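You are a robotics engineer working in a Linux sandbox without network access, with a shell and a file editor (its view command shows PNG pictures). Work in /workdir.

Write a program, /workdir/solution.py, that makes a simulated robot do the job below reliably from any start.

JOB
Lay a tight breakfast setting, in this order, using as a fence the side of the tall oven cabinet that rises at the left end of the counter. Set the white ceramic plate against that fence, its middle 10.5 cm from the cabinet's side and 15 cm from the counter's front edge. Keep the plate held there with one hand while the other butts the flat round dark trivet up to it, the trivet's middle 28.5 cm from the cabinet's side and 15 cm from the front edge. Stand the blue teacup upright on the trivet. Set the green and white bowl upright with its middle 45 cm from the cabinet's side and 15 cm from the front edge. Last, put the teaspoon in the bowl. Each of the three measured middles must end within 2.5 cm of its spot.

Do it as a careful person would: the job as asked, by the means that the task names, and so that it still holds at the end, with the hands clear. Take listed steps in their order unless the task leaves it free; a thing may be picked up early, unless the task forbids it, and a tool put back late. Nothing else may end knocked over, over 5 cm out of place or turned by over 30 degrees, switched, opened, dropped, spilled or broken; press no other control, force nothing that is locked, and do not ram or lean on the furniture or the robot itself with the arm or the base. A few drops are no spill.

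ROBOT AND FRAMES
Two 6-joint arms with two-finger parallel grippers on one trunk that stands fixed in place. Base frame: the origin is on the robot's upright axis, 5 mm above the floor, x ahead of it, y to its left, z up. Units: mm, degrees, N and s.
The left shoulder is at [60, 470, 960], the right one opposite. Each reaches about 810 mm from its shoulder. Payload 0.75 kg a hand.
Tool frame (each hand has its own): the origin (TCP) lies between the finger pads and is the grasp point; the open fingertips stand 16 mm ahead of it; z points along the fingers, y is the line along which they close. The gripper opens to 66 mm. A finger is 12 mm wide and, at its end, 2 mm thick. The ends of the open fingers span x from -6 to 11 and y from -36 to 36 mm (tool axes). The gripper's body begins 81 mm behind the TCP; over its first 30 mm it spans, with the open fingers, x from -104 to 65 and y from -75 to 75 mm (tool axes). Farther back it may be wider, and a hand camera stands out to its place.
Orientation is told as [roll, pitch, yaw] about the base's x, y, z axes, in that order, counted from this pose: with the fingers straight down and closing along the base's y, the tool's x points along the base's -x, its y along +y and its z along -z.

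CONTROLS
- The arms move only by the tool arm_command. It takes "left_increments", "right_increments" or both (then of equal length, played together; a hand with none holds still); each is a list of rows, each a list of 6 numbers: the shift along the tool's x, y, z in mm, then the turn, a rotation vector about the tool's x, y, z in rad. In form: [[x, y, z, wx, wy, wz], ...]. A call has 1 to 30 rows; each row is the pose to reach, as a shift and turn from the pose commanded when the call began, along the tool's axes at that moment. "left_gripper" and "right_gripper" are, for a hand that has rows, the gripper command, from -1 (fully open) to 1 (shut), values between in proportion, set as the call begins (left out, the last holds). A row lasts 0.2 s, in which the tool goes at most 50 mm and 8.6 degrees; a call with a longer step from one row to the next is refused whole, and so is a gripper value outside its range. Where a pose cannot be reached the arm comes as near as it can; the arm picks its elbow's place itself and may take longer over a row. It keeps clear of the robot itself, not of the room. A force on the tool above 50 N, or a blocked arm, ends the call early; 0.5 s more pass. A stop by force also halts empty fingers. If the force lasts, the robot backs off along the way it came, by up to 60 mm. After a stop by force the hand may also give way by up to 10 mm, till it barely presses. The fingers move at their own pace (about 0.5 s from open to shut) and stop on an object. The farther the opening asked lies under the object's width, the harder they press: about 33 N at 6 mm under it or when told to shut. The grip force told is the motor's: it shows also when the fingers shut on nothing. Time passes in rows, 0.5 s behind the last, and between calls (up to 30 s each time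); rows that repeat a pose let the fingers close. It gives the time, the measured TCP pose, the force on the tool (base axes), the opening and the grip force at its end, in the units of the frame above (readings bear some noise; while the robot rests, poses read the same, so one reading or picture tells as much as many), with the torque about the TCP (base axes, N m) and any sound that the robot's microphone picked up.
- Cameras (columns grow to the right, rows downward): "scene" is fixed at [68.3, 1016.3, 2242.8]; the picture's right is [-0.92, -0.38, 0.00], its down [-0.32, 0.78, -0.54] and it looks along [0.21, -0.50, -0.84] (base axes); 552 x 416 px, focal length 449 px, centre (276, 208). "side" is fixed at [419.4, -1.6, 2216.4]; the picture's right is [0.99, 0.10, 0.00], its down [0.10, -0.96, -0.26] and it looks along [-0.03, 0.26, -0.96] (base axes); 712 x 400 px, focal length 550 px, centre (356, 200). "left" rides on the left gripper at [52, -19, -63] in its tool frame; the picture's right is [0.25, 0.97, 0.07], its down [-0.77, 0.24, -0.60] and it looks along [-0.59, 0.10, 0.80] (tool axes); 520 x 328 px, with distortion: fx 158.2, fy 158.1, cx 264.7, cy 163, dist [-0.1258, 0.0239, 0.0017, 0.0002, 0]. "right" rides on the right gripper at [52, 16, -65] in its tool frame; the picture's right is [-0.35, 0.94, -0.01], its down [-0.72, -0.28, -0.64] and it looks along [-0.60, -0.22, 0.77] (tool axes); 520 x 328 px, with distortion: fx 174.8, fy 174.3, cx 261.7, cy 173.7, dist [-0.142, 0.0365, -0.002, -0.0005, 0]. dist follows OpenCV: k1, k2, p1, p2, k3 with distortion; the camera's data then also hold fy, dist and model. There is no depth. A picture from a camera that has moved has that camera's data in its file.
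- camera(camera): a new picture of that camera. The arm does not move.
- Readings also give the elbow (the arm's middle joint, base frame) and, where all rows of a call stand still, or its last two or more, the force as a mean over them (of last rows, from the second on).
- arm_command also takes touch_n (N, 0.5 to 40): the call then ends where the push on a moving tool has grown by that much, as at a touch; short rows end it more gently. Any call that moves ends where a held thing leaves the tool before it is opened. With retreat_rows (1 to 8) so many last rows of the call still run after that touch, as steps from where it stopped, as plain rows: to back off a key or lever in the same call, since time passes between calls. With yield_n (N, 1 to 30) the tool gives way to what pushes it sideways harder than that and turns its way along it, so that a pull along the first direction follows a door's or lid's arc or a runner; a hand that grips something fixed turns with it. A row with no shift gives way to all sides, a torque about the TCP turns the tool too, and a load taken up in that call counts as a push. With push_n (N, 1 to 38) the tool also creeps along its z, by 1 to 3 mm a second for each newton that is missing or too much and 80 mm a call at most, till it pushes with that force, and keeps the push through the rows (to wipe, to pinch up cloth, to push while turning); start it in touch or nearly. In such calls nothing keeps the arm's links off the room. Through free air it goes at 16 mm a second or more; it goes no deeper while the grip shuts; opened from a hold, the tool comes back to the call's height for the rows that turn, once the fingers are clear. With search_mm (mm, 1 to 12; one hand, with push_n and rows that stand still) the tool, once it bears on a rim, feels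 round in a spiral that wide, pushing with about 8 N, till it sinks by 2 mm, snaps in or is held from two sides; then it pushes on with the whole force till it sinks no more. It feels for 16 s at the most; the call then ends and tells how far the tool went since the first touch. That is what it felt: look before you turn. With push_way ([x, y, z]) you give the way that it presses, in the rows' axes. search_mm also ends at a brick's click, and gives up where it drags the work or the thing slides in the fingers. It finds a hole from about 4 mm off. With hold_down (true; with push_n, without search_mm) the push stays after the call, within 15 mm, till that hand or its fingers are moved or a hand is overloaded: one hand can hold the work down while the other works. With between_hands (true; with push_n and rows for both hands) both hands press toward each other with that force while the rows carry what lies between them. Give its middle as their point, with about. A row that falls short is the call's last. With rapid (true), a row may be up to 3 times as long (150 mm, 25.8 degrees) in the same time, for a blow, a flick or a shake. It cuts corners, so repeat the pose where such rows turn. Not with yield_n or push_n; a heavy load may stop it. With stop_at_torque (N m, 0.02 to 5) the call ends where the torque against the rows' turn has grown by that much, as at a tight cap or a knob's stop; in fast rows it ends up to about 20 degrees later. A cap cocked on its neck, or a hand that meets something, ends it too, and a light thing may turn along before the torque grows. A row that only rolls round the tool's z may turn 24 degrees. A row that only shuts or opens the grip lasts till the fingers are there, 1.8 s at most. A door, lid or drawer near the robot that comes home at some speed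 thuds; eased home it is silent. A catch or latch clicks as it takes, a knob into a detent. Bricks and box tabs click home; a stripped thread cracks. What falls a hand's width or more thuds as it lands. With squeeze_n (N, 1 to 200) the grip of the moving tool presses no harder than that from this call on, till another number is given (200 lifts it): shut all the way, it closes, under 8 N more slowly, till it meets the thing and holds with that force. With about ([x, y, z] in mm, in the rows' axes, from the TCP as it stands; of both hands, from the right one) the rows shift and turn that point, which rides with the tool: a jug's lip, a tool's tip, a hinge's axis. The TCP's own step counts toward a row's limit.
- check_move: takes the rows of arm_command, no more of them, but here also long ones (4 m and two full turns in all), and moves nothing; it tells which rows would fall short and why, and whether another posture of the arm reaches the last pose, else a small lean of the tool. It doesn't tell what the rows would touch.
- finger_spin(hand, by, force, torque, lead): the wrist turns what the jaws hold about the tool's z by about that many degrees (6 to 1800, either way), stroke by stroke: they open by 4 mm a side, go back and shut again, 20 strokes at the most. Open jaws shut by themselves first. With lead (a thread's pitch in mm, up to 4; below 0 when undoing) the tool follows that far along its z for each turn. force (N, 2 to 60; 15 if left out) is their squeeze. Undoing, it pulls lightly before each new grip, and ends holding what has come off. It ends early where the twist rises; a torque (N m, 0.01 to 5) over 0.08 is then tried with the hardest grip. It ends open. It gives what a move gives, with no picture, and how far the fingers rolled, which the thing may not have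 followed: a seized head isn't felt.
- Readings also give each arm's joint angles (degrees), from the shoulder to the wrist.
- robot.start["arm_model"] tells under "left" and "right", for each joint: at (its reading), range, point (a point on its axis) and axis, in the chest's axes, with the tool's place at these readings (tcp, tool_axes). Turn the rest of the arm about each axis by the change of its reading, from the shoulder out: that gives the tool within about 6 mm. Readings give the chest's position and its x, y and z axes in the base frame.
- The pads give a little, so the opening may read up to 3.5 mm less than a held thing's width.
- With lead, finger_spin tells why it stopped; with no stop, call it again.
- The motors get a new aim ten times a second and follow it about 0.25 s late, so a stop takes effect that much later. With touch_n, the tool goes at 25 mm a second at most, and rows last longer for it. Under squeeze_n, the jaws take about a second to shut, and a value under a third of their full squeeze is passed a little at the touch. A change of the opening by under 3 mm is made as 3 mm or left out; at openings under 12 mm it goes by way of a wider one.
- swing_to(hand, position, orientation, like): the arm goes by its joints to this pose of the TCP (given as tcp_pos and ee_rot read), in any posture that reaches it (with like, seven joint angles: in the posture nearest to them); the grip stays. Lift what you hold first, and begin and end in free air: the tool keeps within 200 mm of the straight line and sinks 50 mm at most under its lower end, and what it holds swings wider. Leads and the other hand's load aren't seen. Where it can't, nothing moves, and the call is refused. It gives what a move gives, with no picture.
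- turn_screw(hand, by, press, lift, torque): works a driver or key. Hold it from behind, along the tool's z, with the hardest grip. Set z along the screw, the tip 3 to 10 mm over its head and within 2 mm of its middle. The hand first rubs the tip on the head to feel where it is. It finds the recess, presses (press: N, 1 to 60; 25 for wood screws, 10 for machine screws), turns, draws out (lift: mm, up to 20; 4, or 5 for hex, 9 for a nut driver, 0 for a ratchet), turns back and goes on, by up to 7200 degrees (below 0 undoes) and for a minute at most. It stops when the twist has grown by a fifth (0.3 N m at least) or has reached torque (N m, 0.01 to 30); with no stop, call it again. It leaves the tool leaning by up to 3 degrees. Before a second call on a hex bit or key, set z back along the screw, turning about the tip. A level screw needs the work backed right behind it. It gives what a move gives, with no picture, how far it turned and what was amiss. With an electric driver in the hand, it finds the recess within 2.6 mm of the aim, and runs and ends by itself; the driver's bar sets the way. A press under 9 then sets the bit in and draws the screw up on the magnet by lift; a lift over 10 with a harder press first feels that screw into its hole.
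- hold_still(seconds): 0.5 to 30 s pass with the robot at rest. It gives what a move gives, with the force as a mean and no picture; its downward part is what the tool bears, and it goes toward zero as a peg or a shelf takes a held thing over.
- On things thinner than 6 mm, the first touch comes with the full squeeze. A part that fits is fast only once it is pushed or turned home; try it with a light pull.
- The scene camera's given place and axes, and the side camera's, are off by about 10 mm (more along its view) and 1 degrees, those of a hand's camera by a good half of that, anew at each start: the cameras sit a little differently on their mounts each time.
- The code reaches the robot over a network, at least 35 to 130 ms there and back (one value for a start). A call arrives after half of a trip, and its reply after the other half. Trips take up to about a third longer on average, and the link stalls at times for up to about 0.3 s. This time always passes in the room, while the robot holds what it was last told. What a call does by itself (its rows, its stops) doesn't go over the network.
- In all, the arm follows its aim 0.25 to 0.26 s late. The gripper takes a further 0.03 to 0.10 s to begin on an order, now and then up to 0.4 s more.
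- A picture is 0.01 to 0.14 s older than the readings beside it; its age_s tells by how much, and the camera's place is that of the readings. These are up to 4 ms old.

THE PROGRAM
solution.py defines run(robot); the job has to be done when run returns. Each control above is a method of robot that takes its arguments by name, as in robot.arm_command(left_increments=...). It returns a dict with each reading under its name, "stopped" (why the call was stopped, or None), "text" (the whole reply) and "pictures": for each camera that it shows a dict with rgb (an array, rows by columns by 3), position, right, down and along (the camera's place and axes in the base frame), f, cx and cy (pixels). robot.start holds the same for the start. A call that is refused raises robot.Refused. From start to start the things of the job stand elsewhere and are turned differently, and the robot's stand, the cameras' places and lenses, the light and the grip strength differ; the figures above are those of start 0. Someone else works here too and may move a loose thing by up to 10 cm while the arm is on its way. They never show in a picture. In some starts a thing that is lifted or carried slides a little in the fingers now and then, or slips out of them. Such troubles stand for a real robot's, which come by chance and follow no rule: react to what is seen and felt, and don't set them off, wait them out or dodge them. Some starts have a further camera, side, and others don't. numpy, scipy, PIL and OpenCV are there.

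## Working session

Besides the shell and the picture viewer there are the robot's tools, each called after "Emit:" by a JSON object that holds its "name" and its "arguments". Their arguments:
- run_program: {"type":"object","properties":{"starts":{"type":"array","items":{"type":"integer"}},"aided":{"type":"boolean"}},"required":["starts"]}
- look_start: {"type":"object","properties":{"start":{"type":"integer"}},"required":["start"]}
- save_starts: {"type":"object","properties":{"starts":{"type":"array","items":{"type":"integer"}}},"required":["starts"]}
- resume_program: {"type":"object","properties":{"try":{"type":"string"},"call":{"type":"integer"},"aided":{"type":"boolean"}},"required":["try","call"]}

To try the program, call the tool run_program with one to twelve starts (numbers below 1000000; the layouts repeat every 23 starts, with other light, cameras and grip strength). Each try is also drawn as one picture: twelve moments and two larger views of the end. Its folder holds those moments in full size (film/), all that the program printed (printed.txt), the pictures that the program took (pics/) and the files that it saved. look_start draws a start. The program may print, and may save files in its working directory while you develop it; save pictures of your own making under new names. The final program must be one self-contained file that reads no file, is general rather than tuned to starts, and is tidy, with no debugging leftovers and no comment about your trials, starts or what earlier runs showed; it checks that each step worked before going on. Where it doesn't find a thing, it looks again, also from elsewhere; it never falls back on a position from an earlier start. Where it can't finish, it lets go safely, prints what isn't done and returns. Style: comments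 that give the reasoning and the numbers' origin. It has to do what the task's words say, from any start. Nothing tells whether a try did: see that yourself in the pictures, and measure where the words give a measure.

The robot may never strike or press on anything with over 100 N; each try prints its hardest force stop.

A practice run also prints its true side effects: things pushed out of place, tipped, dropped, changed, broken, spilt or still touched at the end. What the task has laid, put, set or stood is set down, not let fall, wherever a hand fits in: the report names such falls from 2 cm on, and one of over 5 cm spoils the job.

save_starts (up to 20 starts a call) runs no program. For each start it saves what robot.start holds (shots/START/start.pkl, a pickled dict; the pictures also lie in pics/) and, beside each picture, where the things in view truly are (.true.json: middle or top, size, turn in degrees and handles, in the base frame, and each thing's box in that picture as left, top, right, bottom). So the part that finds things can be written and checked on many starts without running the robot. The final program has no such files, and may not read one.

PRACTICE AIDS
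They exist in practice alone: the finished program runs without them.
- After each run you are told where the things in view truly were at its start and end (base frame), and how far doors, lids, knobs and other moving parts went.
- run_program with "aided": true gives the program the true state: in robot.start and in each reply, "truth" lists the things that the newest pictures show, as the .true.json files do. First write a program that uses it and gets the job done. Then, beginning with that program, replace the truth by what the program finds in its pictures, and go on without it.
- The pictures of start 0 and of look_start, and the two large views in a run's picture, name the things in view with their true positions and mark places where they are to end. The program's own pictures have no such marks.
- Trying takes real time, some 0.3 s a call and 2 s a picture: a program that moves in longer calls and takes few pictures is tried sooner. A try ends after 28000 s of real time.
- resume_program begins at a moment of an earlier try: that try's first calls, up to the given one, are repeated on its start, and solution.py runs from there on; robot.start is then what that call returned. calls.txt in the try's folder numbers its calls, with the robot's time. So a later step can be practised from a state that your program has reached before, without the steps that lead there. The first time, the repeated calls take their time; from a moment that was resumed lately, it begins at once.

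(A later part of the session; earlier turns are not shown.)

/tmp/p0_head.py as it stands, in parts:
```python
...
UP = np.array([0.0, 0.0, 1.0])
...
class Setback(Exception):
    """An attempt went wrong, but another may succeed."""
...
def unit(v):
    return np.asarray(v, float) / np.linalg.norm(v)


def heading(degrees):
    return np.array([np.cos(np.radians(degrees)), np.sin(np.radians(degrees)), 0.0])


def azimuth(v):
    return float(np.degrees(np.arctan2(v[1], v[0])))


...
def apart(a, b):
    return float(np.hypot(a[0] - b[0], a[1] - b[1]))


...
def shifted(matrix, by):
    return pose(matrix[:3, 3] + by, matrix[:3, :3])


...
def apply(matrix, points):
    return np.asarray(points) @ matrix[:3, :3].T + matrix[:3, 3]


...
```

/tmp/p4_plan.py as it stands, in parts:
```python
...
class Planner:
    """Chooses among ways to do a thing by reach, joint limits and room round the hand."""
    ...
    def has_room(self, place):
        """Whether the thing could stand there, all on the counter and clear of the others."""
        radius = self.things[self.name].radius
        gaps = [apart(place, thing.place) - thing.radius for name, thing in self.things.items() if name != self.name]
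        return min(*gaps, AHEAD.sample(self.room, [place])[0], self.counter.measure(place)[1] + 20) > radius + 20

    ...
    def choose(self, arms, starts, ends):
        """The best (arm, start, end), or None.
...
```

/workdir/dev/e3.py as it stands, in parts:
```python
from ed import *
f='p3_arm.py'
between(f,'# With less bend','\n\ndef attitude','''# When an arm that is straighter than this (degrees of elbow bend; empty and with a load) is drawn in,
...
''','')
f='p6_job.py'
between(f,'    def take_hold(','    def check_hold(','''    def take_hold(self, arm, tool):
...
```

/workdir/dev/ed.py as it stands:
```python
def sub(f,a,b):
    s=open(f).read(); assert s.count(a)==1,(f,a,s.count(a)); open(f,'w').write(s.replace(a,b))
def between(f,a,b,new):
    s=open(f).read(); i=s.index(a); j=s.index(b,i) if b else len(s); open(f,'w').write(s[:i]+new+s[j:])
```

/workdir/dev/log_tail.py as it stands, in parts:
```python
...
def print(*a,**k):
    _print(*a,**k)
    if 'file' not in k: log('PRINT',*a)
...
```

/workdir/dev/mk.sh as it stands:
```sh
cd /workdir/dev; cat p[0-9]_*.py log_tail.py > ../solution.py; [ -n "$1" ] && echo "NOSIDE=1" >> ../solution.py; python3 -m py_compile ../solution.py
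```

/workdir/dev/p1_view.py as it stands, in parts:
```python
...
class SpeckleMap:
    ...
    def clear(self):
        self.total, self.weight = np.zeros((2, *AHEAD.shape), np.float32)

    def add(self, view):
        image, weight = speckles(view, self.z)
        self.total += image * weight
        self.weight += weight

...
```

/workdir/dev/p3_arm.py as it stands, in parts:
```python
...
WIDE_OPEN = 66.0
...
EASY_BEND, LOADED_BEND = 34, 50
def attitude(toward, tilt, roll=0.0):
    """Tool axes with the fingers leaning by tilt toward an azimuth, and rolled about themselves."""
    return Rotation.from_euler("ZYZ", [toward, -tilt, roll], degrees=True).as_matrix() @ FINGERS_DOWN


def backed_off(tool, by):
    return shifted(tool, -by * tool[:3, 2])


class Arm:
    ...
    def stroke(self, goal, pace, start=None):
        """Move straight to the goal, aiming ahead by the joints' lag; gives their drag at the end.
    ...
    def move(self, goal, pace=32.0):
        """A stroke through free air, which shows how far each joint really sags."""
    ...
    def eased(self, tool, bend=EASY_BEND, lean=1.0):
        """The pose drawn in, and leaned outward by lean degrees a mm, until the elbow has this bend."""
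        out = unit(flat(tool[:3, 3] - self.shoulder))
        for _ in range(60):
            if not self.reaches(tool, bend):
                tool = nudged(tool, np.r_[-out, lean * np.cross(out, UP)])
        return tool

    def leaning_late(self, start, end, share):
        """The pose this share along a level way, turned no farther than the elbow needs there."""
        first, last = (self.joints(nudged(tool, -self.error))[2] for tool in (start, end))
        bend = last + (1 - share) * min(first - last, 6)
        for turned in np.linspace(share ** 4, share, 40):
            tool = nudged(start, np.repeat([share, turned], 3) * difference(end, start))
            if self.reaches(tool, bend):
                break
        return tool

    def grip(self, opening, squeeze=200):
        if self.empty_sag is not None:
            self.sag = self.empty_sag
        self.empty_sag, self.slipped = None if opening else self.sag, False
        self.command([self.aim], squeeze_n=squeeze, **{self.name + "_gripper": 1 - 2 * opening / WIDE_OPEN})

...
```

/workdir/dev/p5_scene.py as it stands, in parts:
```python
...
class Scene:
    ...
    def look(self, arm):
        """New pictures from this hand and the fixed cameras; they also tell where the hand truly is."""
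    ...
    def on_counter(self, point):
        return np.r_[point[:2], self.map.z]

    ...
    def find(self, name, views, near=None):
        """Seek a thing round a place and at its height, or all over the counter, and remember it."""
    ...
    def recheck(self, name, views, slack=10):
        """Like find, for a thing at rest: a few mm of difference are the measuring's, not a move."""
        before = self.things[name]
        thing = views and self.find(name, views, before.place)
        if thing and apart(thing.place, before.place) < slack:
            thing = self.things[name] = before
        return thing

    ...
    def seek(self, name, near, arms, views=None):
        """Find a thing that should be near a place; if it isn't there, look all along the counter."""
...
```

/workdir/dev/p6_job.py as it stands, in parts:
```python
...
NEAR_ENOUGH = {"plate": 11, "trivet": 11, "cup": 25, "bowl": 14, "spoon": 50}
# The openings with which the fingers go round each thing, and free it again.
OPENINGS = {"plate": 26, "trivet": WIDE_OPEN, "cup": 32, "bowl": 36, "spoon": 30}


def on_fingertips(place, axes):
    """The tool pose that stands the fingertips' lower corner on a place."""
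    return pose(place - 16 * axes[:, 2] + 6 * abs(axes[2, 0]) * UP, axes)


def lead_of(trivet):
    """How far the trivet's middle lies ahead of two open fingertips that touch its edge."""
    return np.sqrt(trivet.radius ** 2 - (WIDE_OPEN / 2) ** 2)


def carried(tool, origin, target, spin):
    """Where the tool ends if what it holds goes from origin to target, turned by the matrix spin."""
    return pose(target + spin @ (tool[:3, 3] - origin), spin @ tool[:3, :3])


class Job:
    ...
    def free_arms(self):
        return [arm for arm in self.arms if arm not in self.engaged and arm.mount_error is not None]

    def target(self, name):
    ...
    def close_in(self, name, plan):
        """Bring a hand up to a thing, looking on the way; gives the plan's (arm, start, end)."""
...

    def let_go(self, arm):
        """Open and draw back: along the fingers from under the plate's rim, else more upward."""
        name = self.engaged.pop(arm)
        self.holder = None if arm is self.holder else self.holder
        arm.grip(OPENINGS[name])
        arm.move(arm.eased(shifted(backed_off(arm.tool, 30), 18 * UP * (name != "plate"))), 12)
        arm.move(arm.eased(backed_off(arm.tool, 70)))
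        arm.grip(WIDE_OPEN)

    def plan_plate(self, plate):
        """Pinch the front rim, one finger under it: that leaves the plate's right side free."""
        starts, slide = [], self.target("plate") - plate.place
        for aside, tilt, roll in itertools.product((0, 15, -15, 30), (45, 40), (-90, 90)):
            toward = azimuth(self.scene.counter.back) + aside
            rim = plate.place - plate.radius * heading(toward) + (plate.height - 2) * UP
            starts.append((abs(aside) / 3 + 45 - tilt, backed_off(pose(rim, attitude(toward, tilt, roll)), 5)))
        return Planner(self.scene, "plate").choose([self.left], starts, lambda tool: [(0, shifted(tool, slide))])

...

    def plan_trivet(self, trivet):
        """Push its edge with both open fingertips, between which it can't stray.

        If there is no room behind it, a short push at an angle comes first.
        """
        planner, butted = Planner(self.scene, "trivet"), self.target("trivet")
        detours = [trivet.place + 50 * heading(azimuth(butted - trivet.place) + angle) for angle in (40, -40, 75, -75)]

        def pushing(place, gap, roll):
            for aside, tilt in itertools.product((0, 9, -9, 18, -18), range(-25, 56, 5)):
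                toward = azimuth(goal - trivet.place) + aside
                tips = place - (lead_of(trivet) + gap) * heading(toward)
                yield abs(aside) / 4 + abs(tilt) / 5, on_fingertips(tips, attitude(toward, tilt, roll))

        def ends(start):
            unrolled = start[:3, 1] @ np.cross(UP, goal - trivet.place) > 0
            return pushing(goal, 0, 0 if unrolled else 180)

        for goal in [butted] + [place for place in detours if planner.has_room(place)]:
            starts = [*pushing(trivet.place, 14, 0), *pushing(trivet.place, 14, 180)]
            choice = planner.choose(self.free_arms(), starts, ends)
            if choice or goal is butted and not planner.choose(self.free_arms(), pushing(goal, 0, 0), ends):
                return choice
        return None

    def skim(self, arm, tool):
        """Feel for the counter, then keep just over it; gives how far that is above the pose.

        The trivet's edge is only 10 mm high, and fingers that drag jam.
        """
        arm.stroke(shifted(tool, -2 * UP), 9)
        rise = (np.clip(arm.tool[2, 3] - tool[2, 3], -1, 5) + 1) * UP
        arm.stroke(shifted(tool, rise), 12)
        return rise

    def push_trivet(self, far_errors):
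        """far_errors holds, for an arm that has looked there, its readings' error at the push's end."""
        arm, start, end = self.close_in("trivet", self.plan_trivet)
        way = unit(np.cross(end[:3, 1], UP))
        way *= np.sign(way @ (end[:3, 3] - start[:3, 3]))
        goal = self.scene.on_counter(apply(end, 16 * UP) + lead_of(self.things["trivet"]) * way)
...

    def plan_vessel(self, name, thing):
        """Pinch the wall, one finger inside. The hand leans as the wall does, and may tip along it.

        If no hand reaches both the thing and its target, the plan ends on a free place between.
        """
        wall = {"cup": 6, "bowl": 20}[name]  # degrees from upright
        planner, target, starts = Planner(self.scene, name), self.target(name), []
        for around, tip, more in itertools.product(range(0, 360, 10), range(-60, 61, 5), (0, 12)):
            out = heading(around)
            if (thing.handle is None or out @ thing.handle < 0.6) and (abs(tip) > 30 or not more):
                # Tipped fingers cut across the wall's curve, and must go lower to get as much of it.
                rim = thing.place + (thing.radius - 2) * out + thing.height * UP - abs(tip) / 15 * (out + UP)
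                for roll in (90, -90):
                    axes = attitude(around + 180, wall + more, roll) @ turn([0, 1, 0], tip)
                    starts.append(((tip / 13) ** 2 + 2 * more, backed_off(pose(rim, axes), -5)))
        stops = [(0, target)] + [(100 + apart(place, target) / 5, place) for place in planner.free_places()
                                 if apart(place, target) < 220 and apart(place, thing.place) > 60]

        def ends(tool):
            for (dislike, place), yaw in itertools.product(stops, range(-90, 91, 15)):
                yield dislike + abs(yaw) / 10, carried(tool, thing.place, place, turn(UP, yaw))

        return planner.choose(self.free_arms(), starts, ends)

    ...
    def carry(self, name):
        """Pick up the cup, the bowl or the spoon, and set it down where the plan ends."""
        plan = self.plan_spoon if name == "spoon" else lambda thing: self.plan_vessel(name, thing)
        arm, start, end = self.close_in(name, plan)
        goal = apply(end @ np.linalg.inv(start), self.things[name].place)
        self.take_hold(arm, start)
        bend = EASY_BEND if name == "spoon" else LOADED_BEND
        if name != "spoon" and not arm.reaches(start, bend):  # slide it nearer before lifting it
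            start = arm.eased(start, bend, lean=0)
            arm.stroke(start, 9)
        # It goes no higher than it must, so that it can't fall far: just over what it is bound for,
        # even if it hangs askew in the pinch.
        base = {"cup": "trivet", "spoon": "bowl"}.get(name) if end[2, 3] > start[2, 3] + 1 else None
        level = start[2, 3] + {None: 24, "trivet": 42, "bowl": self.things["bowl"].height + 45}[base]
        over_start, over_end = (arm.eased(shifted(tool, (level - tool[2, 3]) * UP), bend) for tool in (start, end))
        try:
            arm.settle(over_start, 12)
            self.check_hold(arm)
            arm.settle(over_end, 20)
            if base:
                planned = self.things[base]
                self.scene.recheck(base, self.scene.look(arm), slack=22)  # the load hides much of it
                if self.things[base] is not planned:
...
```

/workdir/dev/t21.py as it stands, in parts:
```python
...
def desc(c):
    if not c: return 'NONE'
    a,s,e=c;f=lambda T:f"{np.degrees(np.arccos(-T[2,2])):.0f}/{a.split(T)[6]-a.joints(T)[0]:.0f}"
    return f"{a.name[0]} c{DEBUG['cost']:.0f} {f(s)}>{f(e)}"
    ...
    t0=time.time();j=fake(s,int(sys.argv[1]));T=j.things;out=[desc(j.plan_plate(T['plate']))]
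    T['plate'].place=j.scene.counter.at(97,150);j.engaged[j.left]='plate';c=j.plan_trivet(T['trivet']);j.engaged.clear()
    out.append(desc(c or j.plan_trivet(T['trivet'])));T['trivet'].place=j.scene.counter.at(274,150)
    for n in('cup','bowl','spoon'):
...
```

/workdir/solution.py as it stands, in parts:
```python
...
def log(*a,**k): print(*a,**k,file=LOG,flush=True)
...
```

```bash
cd /workdir/runs; for s in 9 32 21 13; do echo == $s; grep " W " 027_start$s/log.txt | sed -E 's/ +/ /g; s/miss \[ ?([-0-9.]+ [-0-9.]+ [-0-9.]+)[^]]*\]/m \1/; s/J \[[^]]*\]//; s/sag \[[^]]*\]//; s/z\[[^]]*\]//; s/\. / /g; s/\.\]/]/g' | head -44; done
```

```text
== 9
 #82 mv r [563 82 15] m -0.2 0 2  o 65.9  W trivet [488 100]  tilt 0 yaw -84.0
 #83 mv r [563 82 18] m 0.4 0.9 1.4  o 66.0  W trivet [488 100]  tilt 0 yaw -84.0
 #84 mv r [523 91 18] m 0.2 -2 0.9  o 66.0  W trivet [462 109]  tilt 0 yaw -84.0
 #85 mv r [484 100 17] m 2.2 -1.6 1.5  o 66.0  W trivet [420 121]  tilt 0 yaw -84.0
 #86 mv r [445 109 17] m 1.5 -3.4 1.1  o 66.0  W trivet [380 129]  tilt 0 yaw -84.0
 #87 mv r [455 106 28] m -0.3 -0.5 -0.5  o 66.0  W trivet [379 130]  tilt 0 yaw -84.0
 #88 mv r [455 106 34] m -1.2 -1.4 -1.5  o 66.0  W trivet [379 130]  tilt 0 yaw -84.0
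 #89 mv r [455 106 14] m 0.7 0.5 5.8  o 65.7  W trivet [379 130]  tilt 0 yaw -84.0
 #90 mv r [455 106 21] m 0.4 0.6 1.7  o 66.0  W trivet [379 130]  tilt 0 yaw -84.0
 #91 mv r [406 118 21] m 4.1 -1 7.7  o 66.0  W trivet [372 134]  tilt 0 yaw -84.0
 #92 mv r [415 115 28] m -0.2 0.1 0.9  o 66.0  W trivet [372 134]  tilt 0 yaw -84.0
 #93 mv r [415 115 34] m -0.1 -1.1 -1.1  o 66.0  W trivet [372 134]  tilt 0 yaw -84.0
 #94 mv r [415 115 14] m 0.7 3.2 15.1  o 66.0  W trivet [372 134]  tilt 0 yaw -84.0
 #95 mv r [415 115 22] m 0.2 2.1 7.3  o 66.0  W trivet [372 134]  tilt 0 yaw -84.0
 #96 mv r [366 127 22] m 0.2 1.6 5.9  o 66.0  W trivet [372 134]  tilt 0 yaw -84.0
 #100 grip r (66.0,) {} 66.0 [365 127 27] W trivet [372 134]  tilt 0 yaw -84.0
 #101 mv r [386 122 66] m -1 0.9 -1.3  o 66.0  W trivet [372 134]  tilt 0 yaw -84.0
 #124 mv r [459 116 15] m -0.2 -1.2 3.1  o 65.9  W trivet [372 134]  tilt 0 yaw -84.0
 #125 mv r [459 116 19] m 1.3 0.3 -1  o 66.0  W trivet [372 134]  tilt 0 yaw -84.0
 #126 mv r [468 113 29] m -0.1 -0.6 -1.2  o 66.0  W trivet [372 134]  tilt 0 yaw -84.0
 #127 mv r [468 113 35] m -1.5 -0.9 -2.6  o 66.0  W trivet [372 134]  tilt 0 yaw -84.0
 #128 mv r [468 113 15] m -0.7 0.7 4.1  o 65.7  W trivet [372 134]  tilt 0 yaw -84.0
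 #129 mv r [468 113 20] m -0.1 1.9 1.6  o 66.0  W trivet [372 134]  tilt 0 yaw -84.0
 #130 mv r [412 120 20] m 3.1 -2.6 8.7  o 65.9  W trivet [365 139]  tilt 0 yaw -85.0
 #131 mv r [421 117 29] m -0.9 1.3 -0.1  o 66.0  W trivet [365 139]  tilt 0 yaw -85.0
 #132 mv r [421 117 35] m -2 -0.5 -1.1  o 66.0  W trivet [365 139]  tilt 0 yaw -85.0
 #133 mv r [421 117 15] m 0.5 0.8 13.7  o 65.9  W trivet [365 139]  tilt 0 yaw -85.0
 #134 mv r [421 117 23] m 0.6 1.3 5.9  o 66.0  W trivet [365 139]  tilt 0 yaw -85.0
 #135 mv r [364 124 22] m 2.6 -1.8 5.4  o 66.0  W trivet [360 139]  tilt 0 yaw -84.0
 #139 grip r (66.0,) {} 66.0 [365 125 27] W trivet [360 139]  tilt 0 yaw -84.0
 #140 mv r [384 119 68] m -2.2 -0.2 -1.3  o 66.0  W trivet [360 139]  tilt 0 yaw -84.0
 #161 mv r [443 123 15] m -0 -0.7 2.8  o 65.8  W trivet [360 139]  tilt 0 yaw -84.0
 #162 mv r [443 123 19] m 0.5 1.1 1.1  o 66.0  W trivet [360 139]  tilt 0 yaw -84.0
 #163 mv r [452 120 29] m 0.8 0.9 -0.5  o 66.0  W trivet [360 139]  tilt 0 yaw -84.0
 #164 mv r [452 120 35] m 0.3 -0.3 -1.7  o 66.0  W trivet [360 139]  tilt 0 yaw -84.0
 #165 mv r [452 120 15] m -0.7 0.4 4.1  o 66.0  W trivet [360 139]  tilt 0 yaw -84.0
 #166 mv r [452 120 20] m -0.4 1.5 -0.3  o 66.0  W trivet [360 139]  tilt 0 yaw -84.0
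 #167 mv r [402 124 20] m 1.9 -1.4 8.8  o 65.9  W trivet [351 144]  tilt 0 yaw -85.0
 #168 mv r [412 121 28] m -2.7 0.6 1.1  o 66.0  W trivet [351 143]  tilt 0 yaw -85.0
 #169 mv r [412 121 34] m -2.7 0.3 0.1  o 66.0  W trivet [351 143]  tilt 0 yaw -85.0
 #170 mv r [412 121 14] m -0.2 1.9 13  o 66.0  W trivet [351 143]  tilt 0 yaw -85.0
 #171 mv r [412 121 22] m 0.2 1.8 5.3  o 66.0  W trivet [351 143]  tilt 0 yaw -85.0
 #172 mv r [362 126 22] m -0.8 1.4 5  o 66.0  W trivet [351 143]  tilt 0 yaw -85.0
 #176 grip r (66.0,) {} 66.0 [360 125 27] W trivet [351 143]  tilt 0 yaw -85.0
== 32
 #81 mv r [568 79 15] m 0.3 -0.2 3  o 66.0  W trivet [487 100]  tilt 0 yaw -84.0
 #82 mv r [568 79 19] m 0.2 -0.2 -1  o 66.0  W trivet [487 100]  tilt 0 yaw -84.0
 #83 mv r [527 87 19] m 1.2 -1.4 1.2  o 66.0  W trivet [460 106]  tilt 0 yaw -84.0
 #84 mv r [486 95 19] m 1.8 -0.3 2.1  o 66.0  W trivet [417 118]  tilt 0 yaw -85.0
 #85 mv r [446 102 18] m 1 -0.7 3.6  o 66.0  W trivet [377 130]  tilt 0 yaw -88.0
 #86 mv r [455 98 28] m 0.5 0.2 -0.4  o 66.0  W trivet [377 130]  tilt 0 yaw -88.0
 #87 mv r [455 98 34] m 0.1 -0.6 -1.2  o 66.0  W trivet [377 130]  tilt 0 yaw -88.0
 #88 mv r [455 98 14] m 0.8 -2.2 4.7  o 66.0  W trivet [377 130]  tilt 0 yaw -88.0
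 #89 mv r [455 98 20] m 1 -0.6 -0.2  o 66.0  W trivet [377 130]  tilt 0 yaw -88.0
 #90 mv r [405 110 20] m 1.5 -0.3 2.9  o 66.0  W trivet [339 138]  tilt 0 yaw -88.0
 #91 mv r [414 106 28] m -0.6 0 -0  o 66.0  W trivet [340 137]  tilt 0 yaw -89.0
 #92 mv r [414 106 34] m -0.4 -1 -2.7  o 66.0  W trivet [340 137]  tilt 0 yaw -89.0
 #93 mv r [414 106 14] m 0.5 -0.9 6.4  o 65.8  W trivet [339 137]  tilt 0 yaw -88.0
 #94 mv r [414 106 22] m -0.2 -0.7 1.1  o 66.0  W trivet [339 137]  tilt 0 yaw -88.0
 #95 mv r [364 117 22] m 0.3 -1.1 3.9  o 66.0  W trivet [303 144]  tilt 0 yaw -86.0
 #99 grip r (66.0,) {} 66.0 [365 118 27] W trivet [302 144]  tilt 0 yaw -86.0
 #100 mv r [383 110 67] m -0.3 -0.3 -0.7  o 66.0  W trivet [304 143]  tilt 0 yaw -87.0
 #115 mv r [392 122 15] m -0.5 1.7 3  o 66.0  W trivet [304 143]  tilt 0 yaw -87.0
 #116 mv r [392 122 19] m 1.7 2.5 4.2  o 66.0  W trivet [304 143]  tilt 0 yaw -87.0
 #117 mv r [402 119 29] m 0.2 1.4 -0.8  o 66.0  W trivet [304 143]  tilt 0 yaw -87.0
 #118 mv r [402 119 35] m -1.3 2.5 -1.2  o 66.0  W trivet [304 143]  tilt 0 yaw -87.0
 #119 mv r [402 119 15] m 0.4 -0 3.9  o 65.0  W trivet [304 143]  tilt 0 yaw -87.0
 #120 mv r [402 119 19] m 0 0.6 -0.4  o 66.0  W trivet [304 143]  tilt 0 yaw -87.0
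 #121 mv r [366 128 19] m 1.5 -0.2 1.7  o 66.0  W trivet [286 143]  tilt 0 yaw -81.0
 #125 mv r [350 136 20] m 0.4 1.3 2.9  o 66.0  W trivet [272 149]  tilt 0 yaw -80.0
 #126 mv r [357 134 35] m -0.6 0 -1  o 66.0  W trivet [272 148]  tilt 0 yaw -80.0
 #127 grip r (66.0,) {} 66.0 [357 134 34] W trivet [272 148]  tilt 0 yaw -80.0
 #128 mv r [379 128 71] m 1.8 0.6 0.2  o 66.0  W trivet [272 148]  tilt 0 yaw -80.0
 #151 mv r [427 239 66] m -0.8 0.1 1.1  o 32.0  W cup [451 268]  tilt 0 yaw -97.0
 #152 mv r [417 256 56] m -0.6 -0.6 1.2  o 32.0  W cup [451 268]  tilt 0 yaw -97.0
 #153 grip r (0,) {'squeeze': 32} 9.1 [417 256 58] W cup [451 270]  tilt 1 yaw -99.0
 #154 mv r [431 235 56] m 0.5 -0.4 2  o 8.8  W cup [464 251]  tilt 1 yaw -99.0
 #155 mv r [433 233 98] m -2.2 0.4 -6.5  o 8.8  W cup [464 246]  tilt 3 yaw -99.0
 #156 mv r [433 233 98] m 0.1 -0.9 -2.1  o 8.8  W cup [466 249]  tilt 4 yaw -99.0
 #157 mv r [268 110 98] m -0.3 0 1.6  o 8.8  W cup [286 138]  tilt 13 yaw -68.0
 #161 mv r [259 117 81] m -0.4 -0.7 -1.6  o 8.8  W cup [285 143]  tilt 2 yaw -69.0
 #162 mv r [259 117 71] m -0.9 -0.5 2  o 8.8  W cup [284 144]  tilt 2 yaw -69.0
 #163 mv r [259 117 62] m 0.8 0.8 11  o 8.8  W cup [283 146]  tilt 3 yaw -69.0
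 #164 mv r [260 117 56] m 1.2 1.2 16.9  o 8.8  W cup [283 146]  tilt 3 yaw -69.0
 #165 grip r (32,) {} 32.0 [258 115 68] W cup [283 154]  tilt 10 yaw -64.0
 #166 mv r [281 102 100] m -1.1 0.6 -5  o 31.7  W cup [285 139]  tilt 44 yaw -51.0
 #202 mv l [320 77 81] m -1.6 0.7 -1.1  o 31.5  W cup [291 127]  tilt 58 yaw -40.0
 #203 mv l [323 80 59] m -1.1 -0.6 2.6  o 31.5  W cup [291 127]  tilt 58 yaw -40.0
 #204 grip l (0,) {'squeeze': 32} 0.0 [324 79 60] W cup [291 127]  tilt 58 yaw -40.0
== 21
 #87 mv r [567 79 14] m -0.7 -0.2 2.2  o 65.4  W trivet [487 99]  tilt 0 yaw -90.0
 #88 mv r [567 79 17] m -0.5 0.7 0.1  o 65.9  W trivet [487 99]  tilt 0 yaw -90.0
 #89 mv r [527 89 17] m 0.1 -0.2 0.3  o 65.9  W trivet [457 104]  tilt 0 yaw -88.0
 #90 mv r [487 99 17] m -0.4 0.4 1.6  o 65.9  W trivet [416 115]  tilt 0 yaw -89.0
 #91 mv r [448 108 18] m 0.5 -0.5 1.2  o 65.9  W trivet [376 126]  tilt 0 yaw -88.0
 #92 mv r [408 118 18] m 1.2 -0.8 2.8  o 65.9  W trivet [334 136]  tilt 0 yaw -88.0
 #93 mv r [417 116 28] m -0.2 1 -0.8  o 65.9  W trivet [333 136]  tilt 0 yaw -88.0
 #94 mv r [417 116 34] m -0.2 -0.5 -2.2  o 65.9  W trivet [333 136]  tilt 0 yaw -88.0
 #95 mv r [417 116 14] m -0.9 -2.1 8  o 65.9  W trivet [333 136]  tilt 0 yaw -88.0
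 #96 mv r [417 116 22] m -1.2 -1 0.5  o 65.9  W trivet [333 136]  tilt 0 yaw -88.0
 #97 mv r [368 128 22] m 0.8 -1.4 6  o 65.9  W trivet [299 142]  tilt 0 yaw -83.0
 #101 mv r [351 137 28] m -0.9 -1.4 2.8  o 65.9  W trivet [287 150]  tilt 0 yaw -85.0
 #102 mv r [360 135 43] m -1.2 -0.1 -0.8  o 65.9  W trivet [287 150]  tilt 0 yaw -85.0
 #103 grip r (66.0,) {} 65.9 [360 134 42] W trivet [287 150]  tilt 0 yaw -85.0
 #104 mv r [377 130 85] m -2 -0.9 -0.4  o 65.9  W trivet [287 150]  tilt 0 yaw -85.0
 #119 mv r [373 131 15] m 0 -1.3 2.8  o 65.9  W trivet [287 150]  tilt 0 yaw -85.0
 #120 mv r [373 131 19] m 1 -0 -0.3  o 65.9  W trivet [287 150]  tilt 0 yaw -85.0
 #121 mv r [383 128 29] m 0.1 -0.4 -2.5  o 65.9  W trivet [287 150]  tilt 0 yaw -85.0
 #122 mv r [383 128 35] m -0.7 -0.7 -3.3  o 65.9  W trivet [287 150]  tilt 0 yaw -85.0
 #123 mv r [383 128 15] m 0.2 -2.4 3.3  o 65.9  W trivet [287 150]  tilt 0 yaw -85.0
 #124 mv r [383 128 19] m 0.4 -0.4 0.2  o 65.9  W trivet [287 150]  tilt 0 yaw -85.0
 #125 mv r [349 133 19] m 1.8 -1.2 3.6  o 65.9  W trivet [278 150]  tilt 0 yaw -83.0
 #129 mv r [351 137 22] m 0.7 0.6 1  o 65.9  W trivet [278 150]  tilt 0 yaw -83.0
 #130 mv r [358 136 35] m 0.6 -1.3 -0.8  o 65.9  W trivet [278 150]  tilt 0 yaw -83.0
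 #131 grip r (66.0,) {} 65.9 [360 136 34] W trivet [278 150]  tilt 0 yaw -83.0
 #132 mv r [376 132 76] m -0.2 0 -1.2  o 65.9  W trivet [278 150]  tilt 0 yaw -83.0
 #155 mv r [413 275 66] m -0 1.2 1.6  o 32.0  W cup [433 306]  tilt 0 yaw 2.0
 #156 mv r [401 290 56] m -0.6 -0.5 0.4  o 32.0  W cup [432 307]  tilt 0 yaw 2.0
 #157 grip r (0,) {'squeeze': 32} 8.3 [402 290 56] W cup [435 309]  tilt 4 yaw -4.0
 #158 mv r [416 273 56] m -1.7 -1.9 0.7  o 8.2  W cup [450 290]  tilt 4 yaw -3.0
 #159 mv r [419 269 98] m -1.5 -1.8 -12.8  o 8.2  W cup [452 288]  tilt 7 yaw -4.0
 #160 mv r [419 269 98] m -0.9 0.6 -3.4  o 8.2  W cup [449 289]  tilt 8 yaw -4.0
 #161 mv r [419 269 98] m -0.1 -0.5 -1.3  o 8.0  W cup [449 289]  tilt 8 yaw -4.0
 #162 mv r [260 118 98] m -0.5 -0.6 4.2  o 8.0  W cup [285 143]  tilt 14 yaw 10.0
 #163 mv r [260 118 98] m 0.2 -0.4 0.6  o 8.0  W cup [284 143]  tilt 14 yaw 10.0
 #167 mv r [253 123 81] m 1.9 -0.7 0.8  o 8.0  W cup [284 150]  tilt 6 yaw 11.0
 #168 mv r [253 123 71] m 0.2 -2.4 -3.6  o 8.0  W cup [284 148]  tilt 6 yaw 11.0
 #169 mv r [253 123 62] m 0.7 -1 4.8  o 7.8  W cup [284 149]  tilt 6 yaw 12.0
 #170 mv r [252 122 57] m 1.8 -1.1 9.4  o 7.8  W cup [283 149]  tilt 7 yaw 12.0
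 #171 grip r (32,) {} 32.0 [252 122 64] W cup [280 151]  tilt 5 yaw 24.0
 #172 mv r [272 106 97] m -0.9 -0.3 -4.1  o 31.8  W cup [272 157]  tilt 0 yaw 32.0
== 13
 #94 mv r [553 62 15] m -1.3 -0.6 2.4  o 65.5  W trivet [486 98]  tilt 0 yaw -84.0
 #95 mv r [553 62 18] m -1.4 -0.4 -0.7  o 65.8  W trivet [486 98]  tilt 0 yaw -84.0
 #96 mv r [514 73 18] m -1.3 -2.5 -0.8  o 66.0  W trivet [450 105]  tilt 0 yaw -81.0
 #97 mv r [476 84 18] m 0.7 -7.1 0.1  o 65.8  W trivet [415 116]  tilt 0 yaw -79.0
 #98 mv r [437 95 17] m 1.5 -1 1.7  o 66.0  W trivet [366 128]  tilt 0 yaw -76.0
 #99 mv r [446 91 28] m -1.4 -1.4 -0.5  o 66.0  W trivet [366 128]  tilt 0 yaw -76.0
 #100 mv r [446 91 34] m -1.3 -1.9 -2.6  o 66.0  W trivet [366 128]  tilt 0 yaw -76.0
 #101 mv r [446 91 14] m -1 -1 3.3  o 65.4  W trivet [366 128]  tilt 0 yaw -76.0
 #102 mv r [446 91 18] m -0.7 -0.5 -0.8  o 66.0  W trivet [366 128]  tilt 0 yaw -76.0
 #103 mv r [398 105 18] m 0.9 -2 3.6  o 66.0  W trivet [330 132]  tilt 0 yaw -73.0
 #104 mv r [407 102 28] m -1.4 -0.2 -0.1  o 66.0  W trivet [330 132]  tilt 0 yaw -73.0
 #105 mv r [407 102 34] m -2.2 -1.2 -0.7  o 66.0  W trivet [330 132]  tilt 0 yaw -73.0
 #106 mv r [407 102 14] m -0.3 -0.6 2.2  o 65.5  W trivet [330 132]  tilt 0 yaw -73.0
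 #107 mv r [407 102 17] m -0.6 -0.6 -0.9  o 66.0  W trivet [330 132]  tilt 0 yaw -73.0
 #108 mv r [359 116 17] m 3.4 -1.5 5.8  o 66.0  W trivet [291 147]  tilt 0 yaw -73.0
 #113 mv r [339 123 23] m 1.4 -1.4 2.4  o 66.0  W trivet [278 152]  tilt 0 yaw -74.0
 #114 mv r [348 121 38] m 1.1 -0.2 -1.1  o 66.0  W trivet [278 152]  tilt 0 yaw -75.0
 #115 grip r (66.0,) {} 66.0 [348 122 37] W trivet [278 152]  tilt 0 yaw -75.0
 #116 mv r [368 114 76] m -1.1 -1.3 -4  o 66.0  W trivet [278 152]  tilt 0 yaw -75.0
 #142 mv r [486 232 66] m -0.9 0.6 1.3  o 31.9  W cup [487 268]  tilt 0 yaw 4.0
 #143 mv r [469 241 56] m -2.5 1 1.4  o 31.9  W cup [487 268]  tilt 0 yaw 4.0
 #144 grip r (0,) {'squeeze': 32} 7.3 [467 240 57] W cup [487 270]  tilt 3 yaw 1.0
 #145 mv r [480 223 56] m -0.8 1.2 2.4  o 7.2  W cup [498 253]  tilt 3 yaw 1.0
 #146 mv r [482 220 98] m -0.5 2 -3.2  o 7.0  W cup [499 251]  tilt 7 yaw 1.0
 #147 mv r [482 220 98] m -1.1 0.4 -2.2  o 7.0  W cup [500 251]  tilt 7 yaw 1.0
 #148 mv r [275 109 98] m -2.2 -0.6 -0.5  o 4.3  W cup [281 150]  tilt 26 yaw 8.0
 #153 mv r [262 120 81] m -0.3 -0 -0.6  o 4.3  W cup [269 156]  tilt 12 yaw 12.0
 #154 mv r [262 120 71] m -1.4 -0.8 -0.5  o 4.2  W cup [270 155]  tilt 11 yaw 12.0
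 #155 mv r [262 120 62] m -2.4 -0.8 4.9  o 4.2  W cup [270 155]  tilt 12 yaw 12.0
 #156 mv r [261 122 57] m -2.7 -0.6 9.9  o 4.0  W cup [268 157]  tilt 13 yaw 12.0
 #157 grip r (32,) {} 32.1 [261 119 67] W cup [263 159]  tilt 3 yaw 23.0
 #158 mv r [284 106 100] m -0.9 1.1 0.8  o 32.1  W cup [263 158]  tilt 0 yaw 26.0
```

```bash
cd /workdir/dev && mkdir -p bak27 && cp p*_*.py bak27/ && python3 - <<'EOF'
from ed import *
between('p3_arm.py','''    def leaning_late(''','''    def grip(self''','')
sub('p6_job.py','"trivet": WIDE_OPEN,','"trivet": 0,')
sub('p6_job.py','''# The openings with which the fingers go round each thing, and free it again.''','''# The openings with which the fingers come to each thing, and leave it again.''')
between('p6_job.py','def lead_of(trivet):','def carried(','')
between('p6_job.py','    def plan_trivet(self','    def plan_vessel(','''    def plan_trivet(self, trivet):
        """Push its edge with the shut fingertips, as far toward the plate as one posture serves.

        Fingers that lean far must do so like a chisel, or their broad end rides up over the edge.
        If there is no room behind the trivet, a short push at an angle comes first.
        """
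        planner, arms, butted = Planner(self.scene, "trivet"), self.free_arms(), self.target("trivet")
        whole, straight = apart(butted, trivet.place), azimuth(butted - trivet.place)

        def behind(place, way):
            for toward, tilt, roll in itertools.product(range(0, 360, 15), range(0, 46, 5), (90, -90, 0, 180)):
                axes = attitude(toward, tilt, roll)
                if (tilt or not roll) and abs(axes[2, 0]) < 0.3 and axes[:, 2] @ way > -0.2:
                    yield tilt / 5, on_fingertips(place - (trivet.radius + 4) * way, axes)

        if planner.choose(arms, behind(butted, heading(straight)), lambda tool: [(0, tool)]) is None:
            return None
        for angle in (0, 40, -40, 75, -75):
            way = heading(straight + angle)
            if angle:
                lengths = [(0, 50)] if planner.has_room(trivet.place + 50 * way) else []
            else:
                lengths = [(0, whole)] + [(20 + (whole - part) / 5, part) for part in np.arange(40, whole - 40, 20)]
            choice = planner.choose(arms, behind(trivet.place - RUN_UP * way, way), lambda tool: [
                (dislike, shifted(tool, (RUN_UP + length) * way)) for dislike, length in lengths])
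            if choice:
                return choice
        return None

    def push_trivet(self):
        """A disc that is pushed at one point strays, so push in short legs and aim anew after each."""
        arm, start, end = self.close_in("trivet", self.plan_trivet)
        trivet, goal = self.things["trivet"], self.target("trivet")
        lead = trivet.radius + 4  # from the fingertips to its middle
        planned = self.scene.on_counter(apply(end, 16 * UP)) + lead * unit(end[:3, 3] - start[:3, 3])
        if apart(planned, goal) > 30:
            goal = planned
        # The edge is only 10 mm high, and fingers that drag jam: feel for the counter, then keep just over it.
        arm.stroke(shifted(start, -2 * UP), 9)
        rise = (np.clip(arm.tool[2, 3] - start[2, 3], -1, 4) + 2) * UP
        for _ in range(10):
            rest, way = apart(goal, trivet.place), unit(goal - trivet.place)
            leg = rest if rest < 30 else min(45, rest - 20)  # a short last leg, or it slides under the plate's rim
            bound_for = trivet.place + leg * way
            for place in (trivet.place - 6 * way, bound_for):
                arm.stroke(on_fingertips(place - lead * way + rise, start[:3, :3]), 8)
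            trivet = self.scene.find("trivet", self.scene.look(arm), bound_for)
            if trivet is None or apart(trivet.place, bound_for) > 20:
                raise Setback("the trivet has not come along with the fingers")
            if leg == rest:
                break
            lead = np.clip(lead + (trivet.place - bound_for) @ way, trivet.radius - 8, trivet.radius + 10)
        arm.move(shifted(arm.tool, 12 * UP - 8 * way), 10)
        self.let_go(arm)
        views = self.scene.look(arm)
        self.scene.seek("trivet", goal, self.free_arms(), views)
        self.scene.recheck("plate", views)

    def butt_trivet(self):
        """Push the trivet with the free hand; only if that can't get there is the plate let go first."""
        trivet = self.things.get("trivet") or self.scene.seek("trivet", None, self.free_arms())
        if self.holder and self.plan_trivet(trivet) is None:
            self.shortfalls.add("holding the plate while the trivet was butted up to it: "
                                "only the hand that held the plate can reach there")
            self.let_go(self.holder)
        self.push_trivet()

''')
sub('p6_job.py','''"spoon": 30}
''','''"spoon": 30}
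RUN_UP = 12  # the fingers come down this far behind the trivet, to be sure of missing its top
''')
between('p6_job.py','    def let_go(self, arm):','    def plan_plate(','''    def let_go(self, arm):
        """Open and draw back: along the fingers from under the plate's rim, else first upward.

        The hand stops pressing down before it opens, or a finger would drag the cup over by its rim.
        """
        name = self.engaged.pop(arm)
        self.holder = None if arm is self.holder else self.holder
        if name in ("cup", "bowl"):
            arm.stroke(shifted(arm.tool, 1.5 * UP), 4)
        arm.grip(OPENINGS[name])
        if name != "plate":
            arm.stroke(arm.eased(shifted(arm.tool, 20 * UP), bend=12), 8)
        arm.move(arm.eased(backed_off(arm.tool, 30)), 12)
        arm.move(arm.eased(backed_off(arm.tool, 70)))
        arm.grip(WIDE_OPEN)

''')
sub('p6_job.py','''        bend = EASY_BEND if name == "spoon" else LOADED_BEND
''','''        bend, lean = (EASY_BEND, 1) if name == "spoon" else (LOADED_BEND, 0)
''')
sub('p6_job.py','start = arm.eased(start, bend, lean=0)','start = arm.eased(start, bend, lean)')
sub('p6_job.py','"trivet": 42,','"trivet": 32,')
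sub('p6_job.py','''        over_start, over_end = (arm.eased(shifted(tool, (level - tool[2, 3]) * UP), bend) for tool in (start, end))''','''        over_start, over_end = (arm.eased(shifted(tool, (level - tool[2, 3]) * UP), bend, lean)
                                for tool in (start, end))''')
sub('t21.py',"""j.engaged[j.left]='plate';c=j.plan_trivet(T['trivet']);j.engaged.clear()
    out.append(desc(c or j.plan_trivet(T['trivet'])));T""","""j.engaged[j.left]='plate';o=''
    for k in range(4):
        c=j.plan_trivet(T['trivet'])
        if not c: j.engaged.clear();c=j.plan_trivet(T['trivet'])
        d=c[2][:3,3]-c[1][:3,3];T['trivet'].place=T['trivet'].place+d-12*unit(d);o+=desc(c)+f' {np.linalg.norm(d)-12:.0f} '
        if apart(T['trivet'].place,j.target('trivet'))<5: break
    out.append(o);j.engaged.clear()
    if sys.argv[2:]: print(s,o,f'{time.time()-t0:.0f}s');continue
    T""")
EOF
python3 t21.py 1 x
```

```text
0 l c1 0/36>0/-3 228  1s
1 r c29 40/79>40/64 221  0s
2 r c23 15/-9>15/-23 220  0s
3 r c18 30/40>30/31 221  0s
4 r c20 45/43>45/29 221  0s
5 l c2 0/33>0/-7 233  1s
6 r c54 15/-42>15/-45 100 r c21 45/-64>45/-69 120  1s
7 r c52 40/73>40/61 200 r c26 45/-81>45/-84 42  1s
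8 r c51 40/39>40/33 160 r c22 45/-71>45/-75 60  1s
9 r c51 40/41>40/31 160 r c21 40/67>40/63 61  1s
10 r c11 15/-40>15/-54 212  0s
11 r c30 45/50>45/41 220  0s
12 r c3 0/-26>0/-45 246  0s
13 r c64 15/-73>15/-79 80 r c21 45/53>45/45 139  1s
14 l c3 0/44>0/15 213  1s
15 r c21 45/26>45/13 220  0s
16 l c3 0/50>0/16 228  1s
17 l c3 5/34>5/-3 220  1s
18 r c22 40/78>40/65 220  0s
19 r c29 45/40>45/25 265  0s
20 r c27 45/56>45/47 220  0s
21 r c45 15/-28>15/-37 140 r c16 40/-37>40/-43 80  1s
22 r c18 15/-24>15/-38 215  0s
```

```bash
cd /workdir/dev && sh mk.sh 1; echo "WATCH=('cup','trivet')" >> ../solution.py; cat > w.sh <<'EOF'
cd /workdir/runs; grep " W $2\|PRINT\|$3" $1/log.txt | sed -E 's/ +/ /g; s/miss \[ ?([-0-9.]+ [-0-9.]+ [-0-9.]+)[^]]*\]/m \1/; s/J \[ ?[-0-9]+ [-0-9]+ 0 ([0-9]+)[^]]*\]/b\1/; s/sag \[[^]]*\]//; s/z\[[^]]*\]//; s/\. / /g; s/\.\]/]/g; s/ +/ /g'
EOF
```

```text
(no output)
```

Emit:
{"name": "run_program", "arguments": {"starts": [9,32,21], "aided": true}}

```text
start 9: the program ran to its end; ended at 1495 s after 791 calls; force stops 0; side effects: none; picture: runs/028_start9/film.png
truly, at the start (base frame, mm): side plate middle [499.0, 114.0, 926.0], turned -84.0 degrees; back counter top [603.0, 85.0, 916.0], turned -84.0 degrees; round trivet middle [469.0, -78.0, 920.0], turned -84.0 degrees; teacup middle [631.0, -36.0, 947.0], turned -97.0 degrees; cereal bowl middle [485.0, -291.0, 951.0], turned 24.0 degrees; teaspoon middle [658.0, -164.0, 923.0], turned -14.0 degrees; oven temperature dial middle [296.0, 520.0, 944.0], turned to 0.0 degrees (shut 0.0, open 280.0); microwave door middle [287.0, 881.0, 1309.0], turned to 0.0 degrees (shut 0.0, open 95.0)
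truly, at the end (base frame, mm): side plate middle [480.0, 318.0, 926.0], turned -86.0 degrees; back counter top [603.0, 85.0, 916.0], turned -84.0 degrees; round trivet middle [494.0, 141.0, 920.0], turned -90.0 degrees; teacup middle [513.0, 139.0, 957.0], turned -65.0 degrees; cereal bowl middle [515.0, -43.0, 951.0], turned 27.0 degrees; teaspoon middle [489.0, -56.0, 965.0], turned 10.0 degrees; oven temperature dial middle [296.0, 520.0, 944.0], turned to 0.0 degrees (shut 0.0, open 280.0)
truly, parts that move: oven temperature dial turns from 0 (shut) to 280 (open) degrees: 0 at the start, 0 to 0 on the way, 0 at the end; microwave door turns from 0 (shut) to 95 (open) degrees: 0 at the start, 0 to 0 on the way, 0 at the end; second back drawer slides from 0 (shut) to 380 (open) mm: 0 at the start, 0 to 0 on the way, 0 at the end; first back drawer slides from 0 (shut) to 380 (open) mm: 0 at the start, 0 to 0 on the way, 0 at the end; microwave timer dial turns from 0 (shut) to 300 (open) degrees: 0 at the start, 0 to 0 on the way, 0 at the end
Setback: the trivet has not come along with the fingers.
Setback: the cup is no longer seen where it was.
Setback: the spoon is nowhere to be seen.
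Setback: the spoon is nowhere to be seen.
Setback: the spoon is nowhere to be seen.
Setback: the spoon is nowhere to be seen.
Setback: the spoon is nowhere to be seen.
Setback: the spoon is nowhere to be seen.
Setback: the spoon is nowhere to be seen.
Setback: the spoon is nowhere to be seen.
Setback: the spoon is nowhere to be seen.
Setback: the spoon is nowhere to be seen.
Setback: the spoon is nowhere to be seen.
Setback: the spoon is nowhere to be seen.
Setback: the spoon is nowhere to be seen.
Setback: the spoon is nowhere to be seen.
Not done: putting the spoon in its place.

start 32: the program ran to its end; ended at 416 s after 305 calls; force stops 0; side effects: none; picture: runs/028_start32/film.png
truly, at the start (base frame, mm): side plate middle [499.0, 114.0, 926.0], turned -84.0 degrees; back counter top [603.0, 85.0, 916.0], turned -84.0 degrees; round trivet middle [469.0, -77.0, 920.0], turned -84.0 degrees; teacup middle [631.0, -36.0, 947.0], turned -97.0 degrees; cereal bowl middle [485.0, -291.0, 951.0], turned 24.0 degrees; teaspoon middle [658.0, -164.0, 923.0], turned -14.0 degrees; lid middle [700.0, -299.0, 1027.0], turned -38.0 degrees
truly, at the end (base frame, mm): side plate middle [485.0, 315.0, 926.0], turned -90.0 degrees; back counter top [603.0, 85.0, 916.0], turned -84.0 degrees; round trivet middle [499.0, 141.0, 920.0], turned -92.0 degrees; teacup middle [512.0, 126.0, 957.0], turned -68.0 degrees; cereal bowl middle [516.0, -32.0, 951.0], turned 44.0 degrees; teaspoon middle [483.0, -42.0, 966.0], turned 15.0 degrees; oven temperature dial middle [296.0, 520.0, 944.0], turned to 0.0 degrees (shut 0.0, open 280.0)
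truly, parts that move: oven temperature dial turns from 0 (shut) to 280 (open) degrees: 0 at the start, 0 to 0 on the way, 0 at the end; second back drawer slides from 0 (shut) to 380 (open) mm: 0 at the start, 0 to 0 on the way, 0 at the end; first back drawer slides from 0 (shut) to 380 (open) mm: 0 at the start, 0 to 0 on the way, 0 at the end
Setback: the plate is no longer seen where it was.
Setback: the trivet has not come along with the fingers.
The setting is laid.

start 21: the program ran to its end; ended at 399 s after 308 calls; force stops 0; side effects: none; picture: runs/028_start21/film.png
truly, at the start (base frame, mm): side plate middle [489.0, 98.0, 928.0], turned -90.0 degrees; back counter top [589.0, 58.0, 918.0], turned -90.0 degrees; round trivet middle [438.0, -89.0, 922.0], turned -90.0 degrees; teacup middle [658.0, -35.0, 949.0], turned 2.0 degrees; cereal bowl middle [408.0, -328.0, 952.0], turned 10.0 degrees; teaspoon middle [575.0, -223.0, 925.0], turned 81.0 degrees; microwave stop button middle [349.0, 617.0, 1244.0], slid to -0.0 (shut 0.0, open 2.0); microwave start button middle [349.0, 557.0, 1244.0], slid to -0.0 (shut 0.0, open 2.0); microwave timer dial middle [340.0, 587.0, 1319.0], turned to 0.0 degrees (shut 0.0, open 300.0); microwave door middle [365.0, 884.0, 1312.0], turned to 0.0 degrees (shut 0.0, open 95.0); tissue box middle [496.0, -501.0, 994.0], turned -33.0 degrees
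truly, at the end (base frame, mm): side plate middle [497.0, 303.0, 928.0], turned -92.0 degrees; back counter top [589.0, 58.0, 918.0], turned -90.0 degrees; round trivet middle [493.0, 123.0, 922.0], turned -92.0 degrees; teacup middle [508.0, 121.0, 959.0], turned 21.0 degrees; cereal bowl middle [489.0, -47.0, 952.0], turned 12.0 degrees; teaspoon middle [515.0, -51.0, 965.0], turned 171.0 degrees; microwave start button middle [349.0, 557.0, 1244.0], slid to -0.0 (shut 0.0, open 2.0); oven temperature dial middle [334.0, 524.0, 946.0], turned to 0.0 degrees (shut 0.0, open 280.0); microwave timer dial middle [340.0, 587.0, 1319.0], turned to 0.0 degrees (shut 0.0, open 300.0); microwave stop button middle [349.0, 617.0, 1244.0], slid to -0.0 (shut 0.0, open 2.0); tissue box middle [496.0, -501.0, 994.0], turned -33.0 degrees
truly, parts that move: microwave stop button slides from 0 (shut) to 2 (open) mm: -0 at the start, -0 to -0 on the way, -0 at the end; microwave start button slides from 0 (shut) to 2 (open) mm: -0 at the start, -0 to -0 on the way, -0 at the end; microwave timer dial turns from 0 (shut) to 300 (open) degrees: 0 at the start, 0 to 0 on the way, 0 at the end; microwave door turns from 0 (shut) to 95 (open) degrees: 0 at the start, 0 to 0 on the way, 0 at the end; oven temperature dial turns from 0 (shut) to 280 (open) degrees: 0 at the start, 0 to 0 on the way, 0 at the end; second back drawer slides from 0 (shut) to 380 (open) mm: 0 at the start, 0 to 0 on the way, 0 at the end; first back drawer slides from 0 (shut) to 380 (open) mm: 31.1 at the start, 31.1 to 31.1 on the way, 31.1 at the end
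Setback: the trivet has not come along with the fingers.
Setback: the spoon is no longer seen where it was.
The setting is laid.
```

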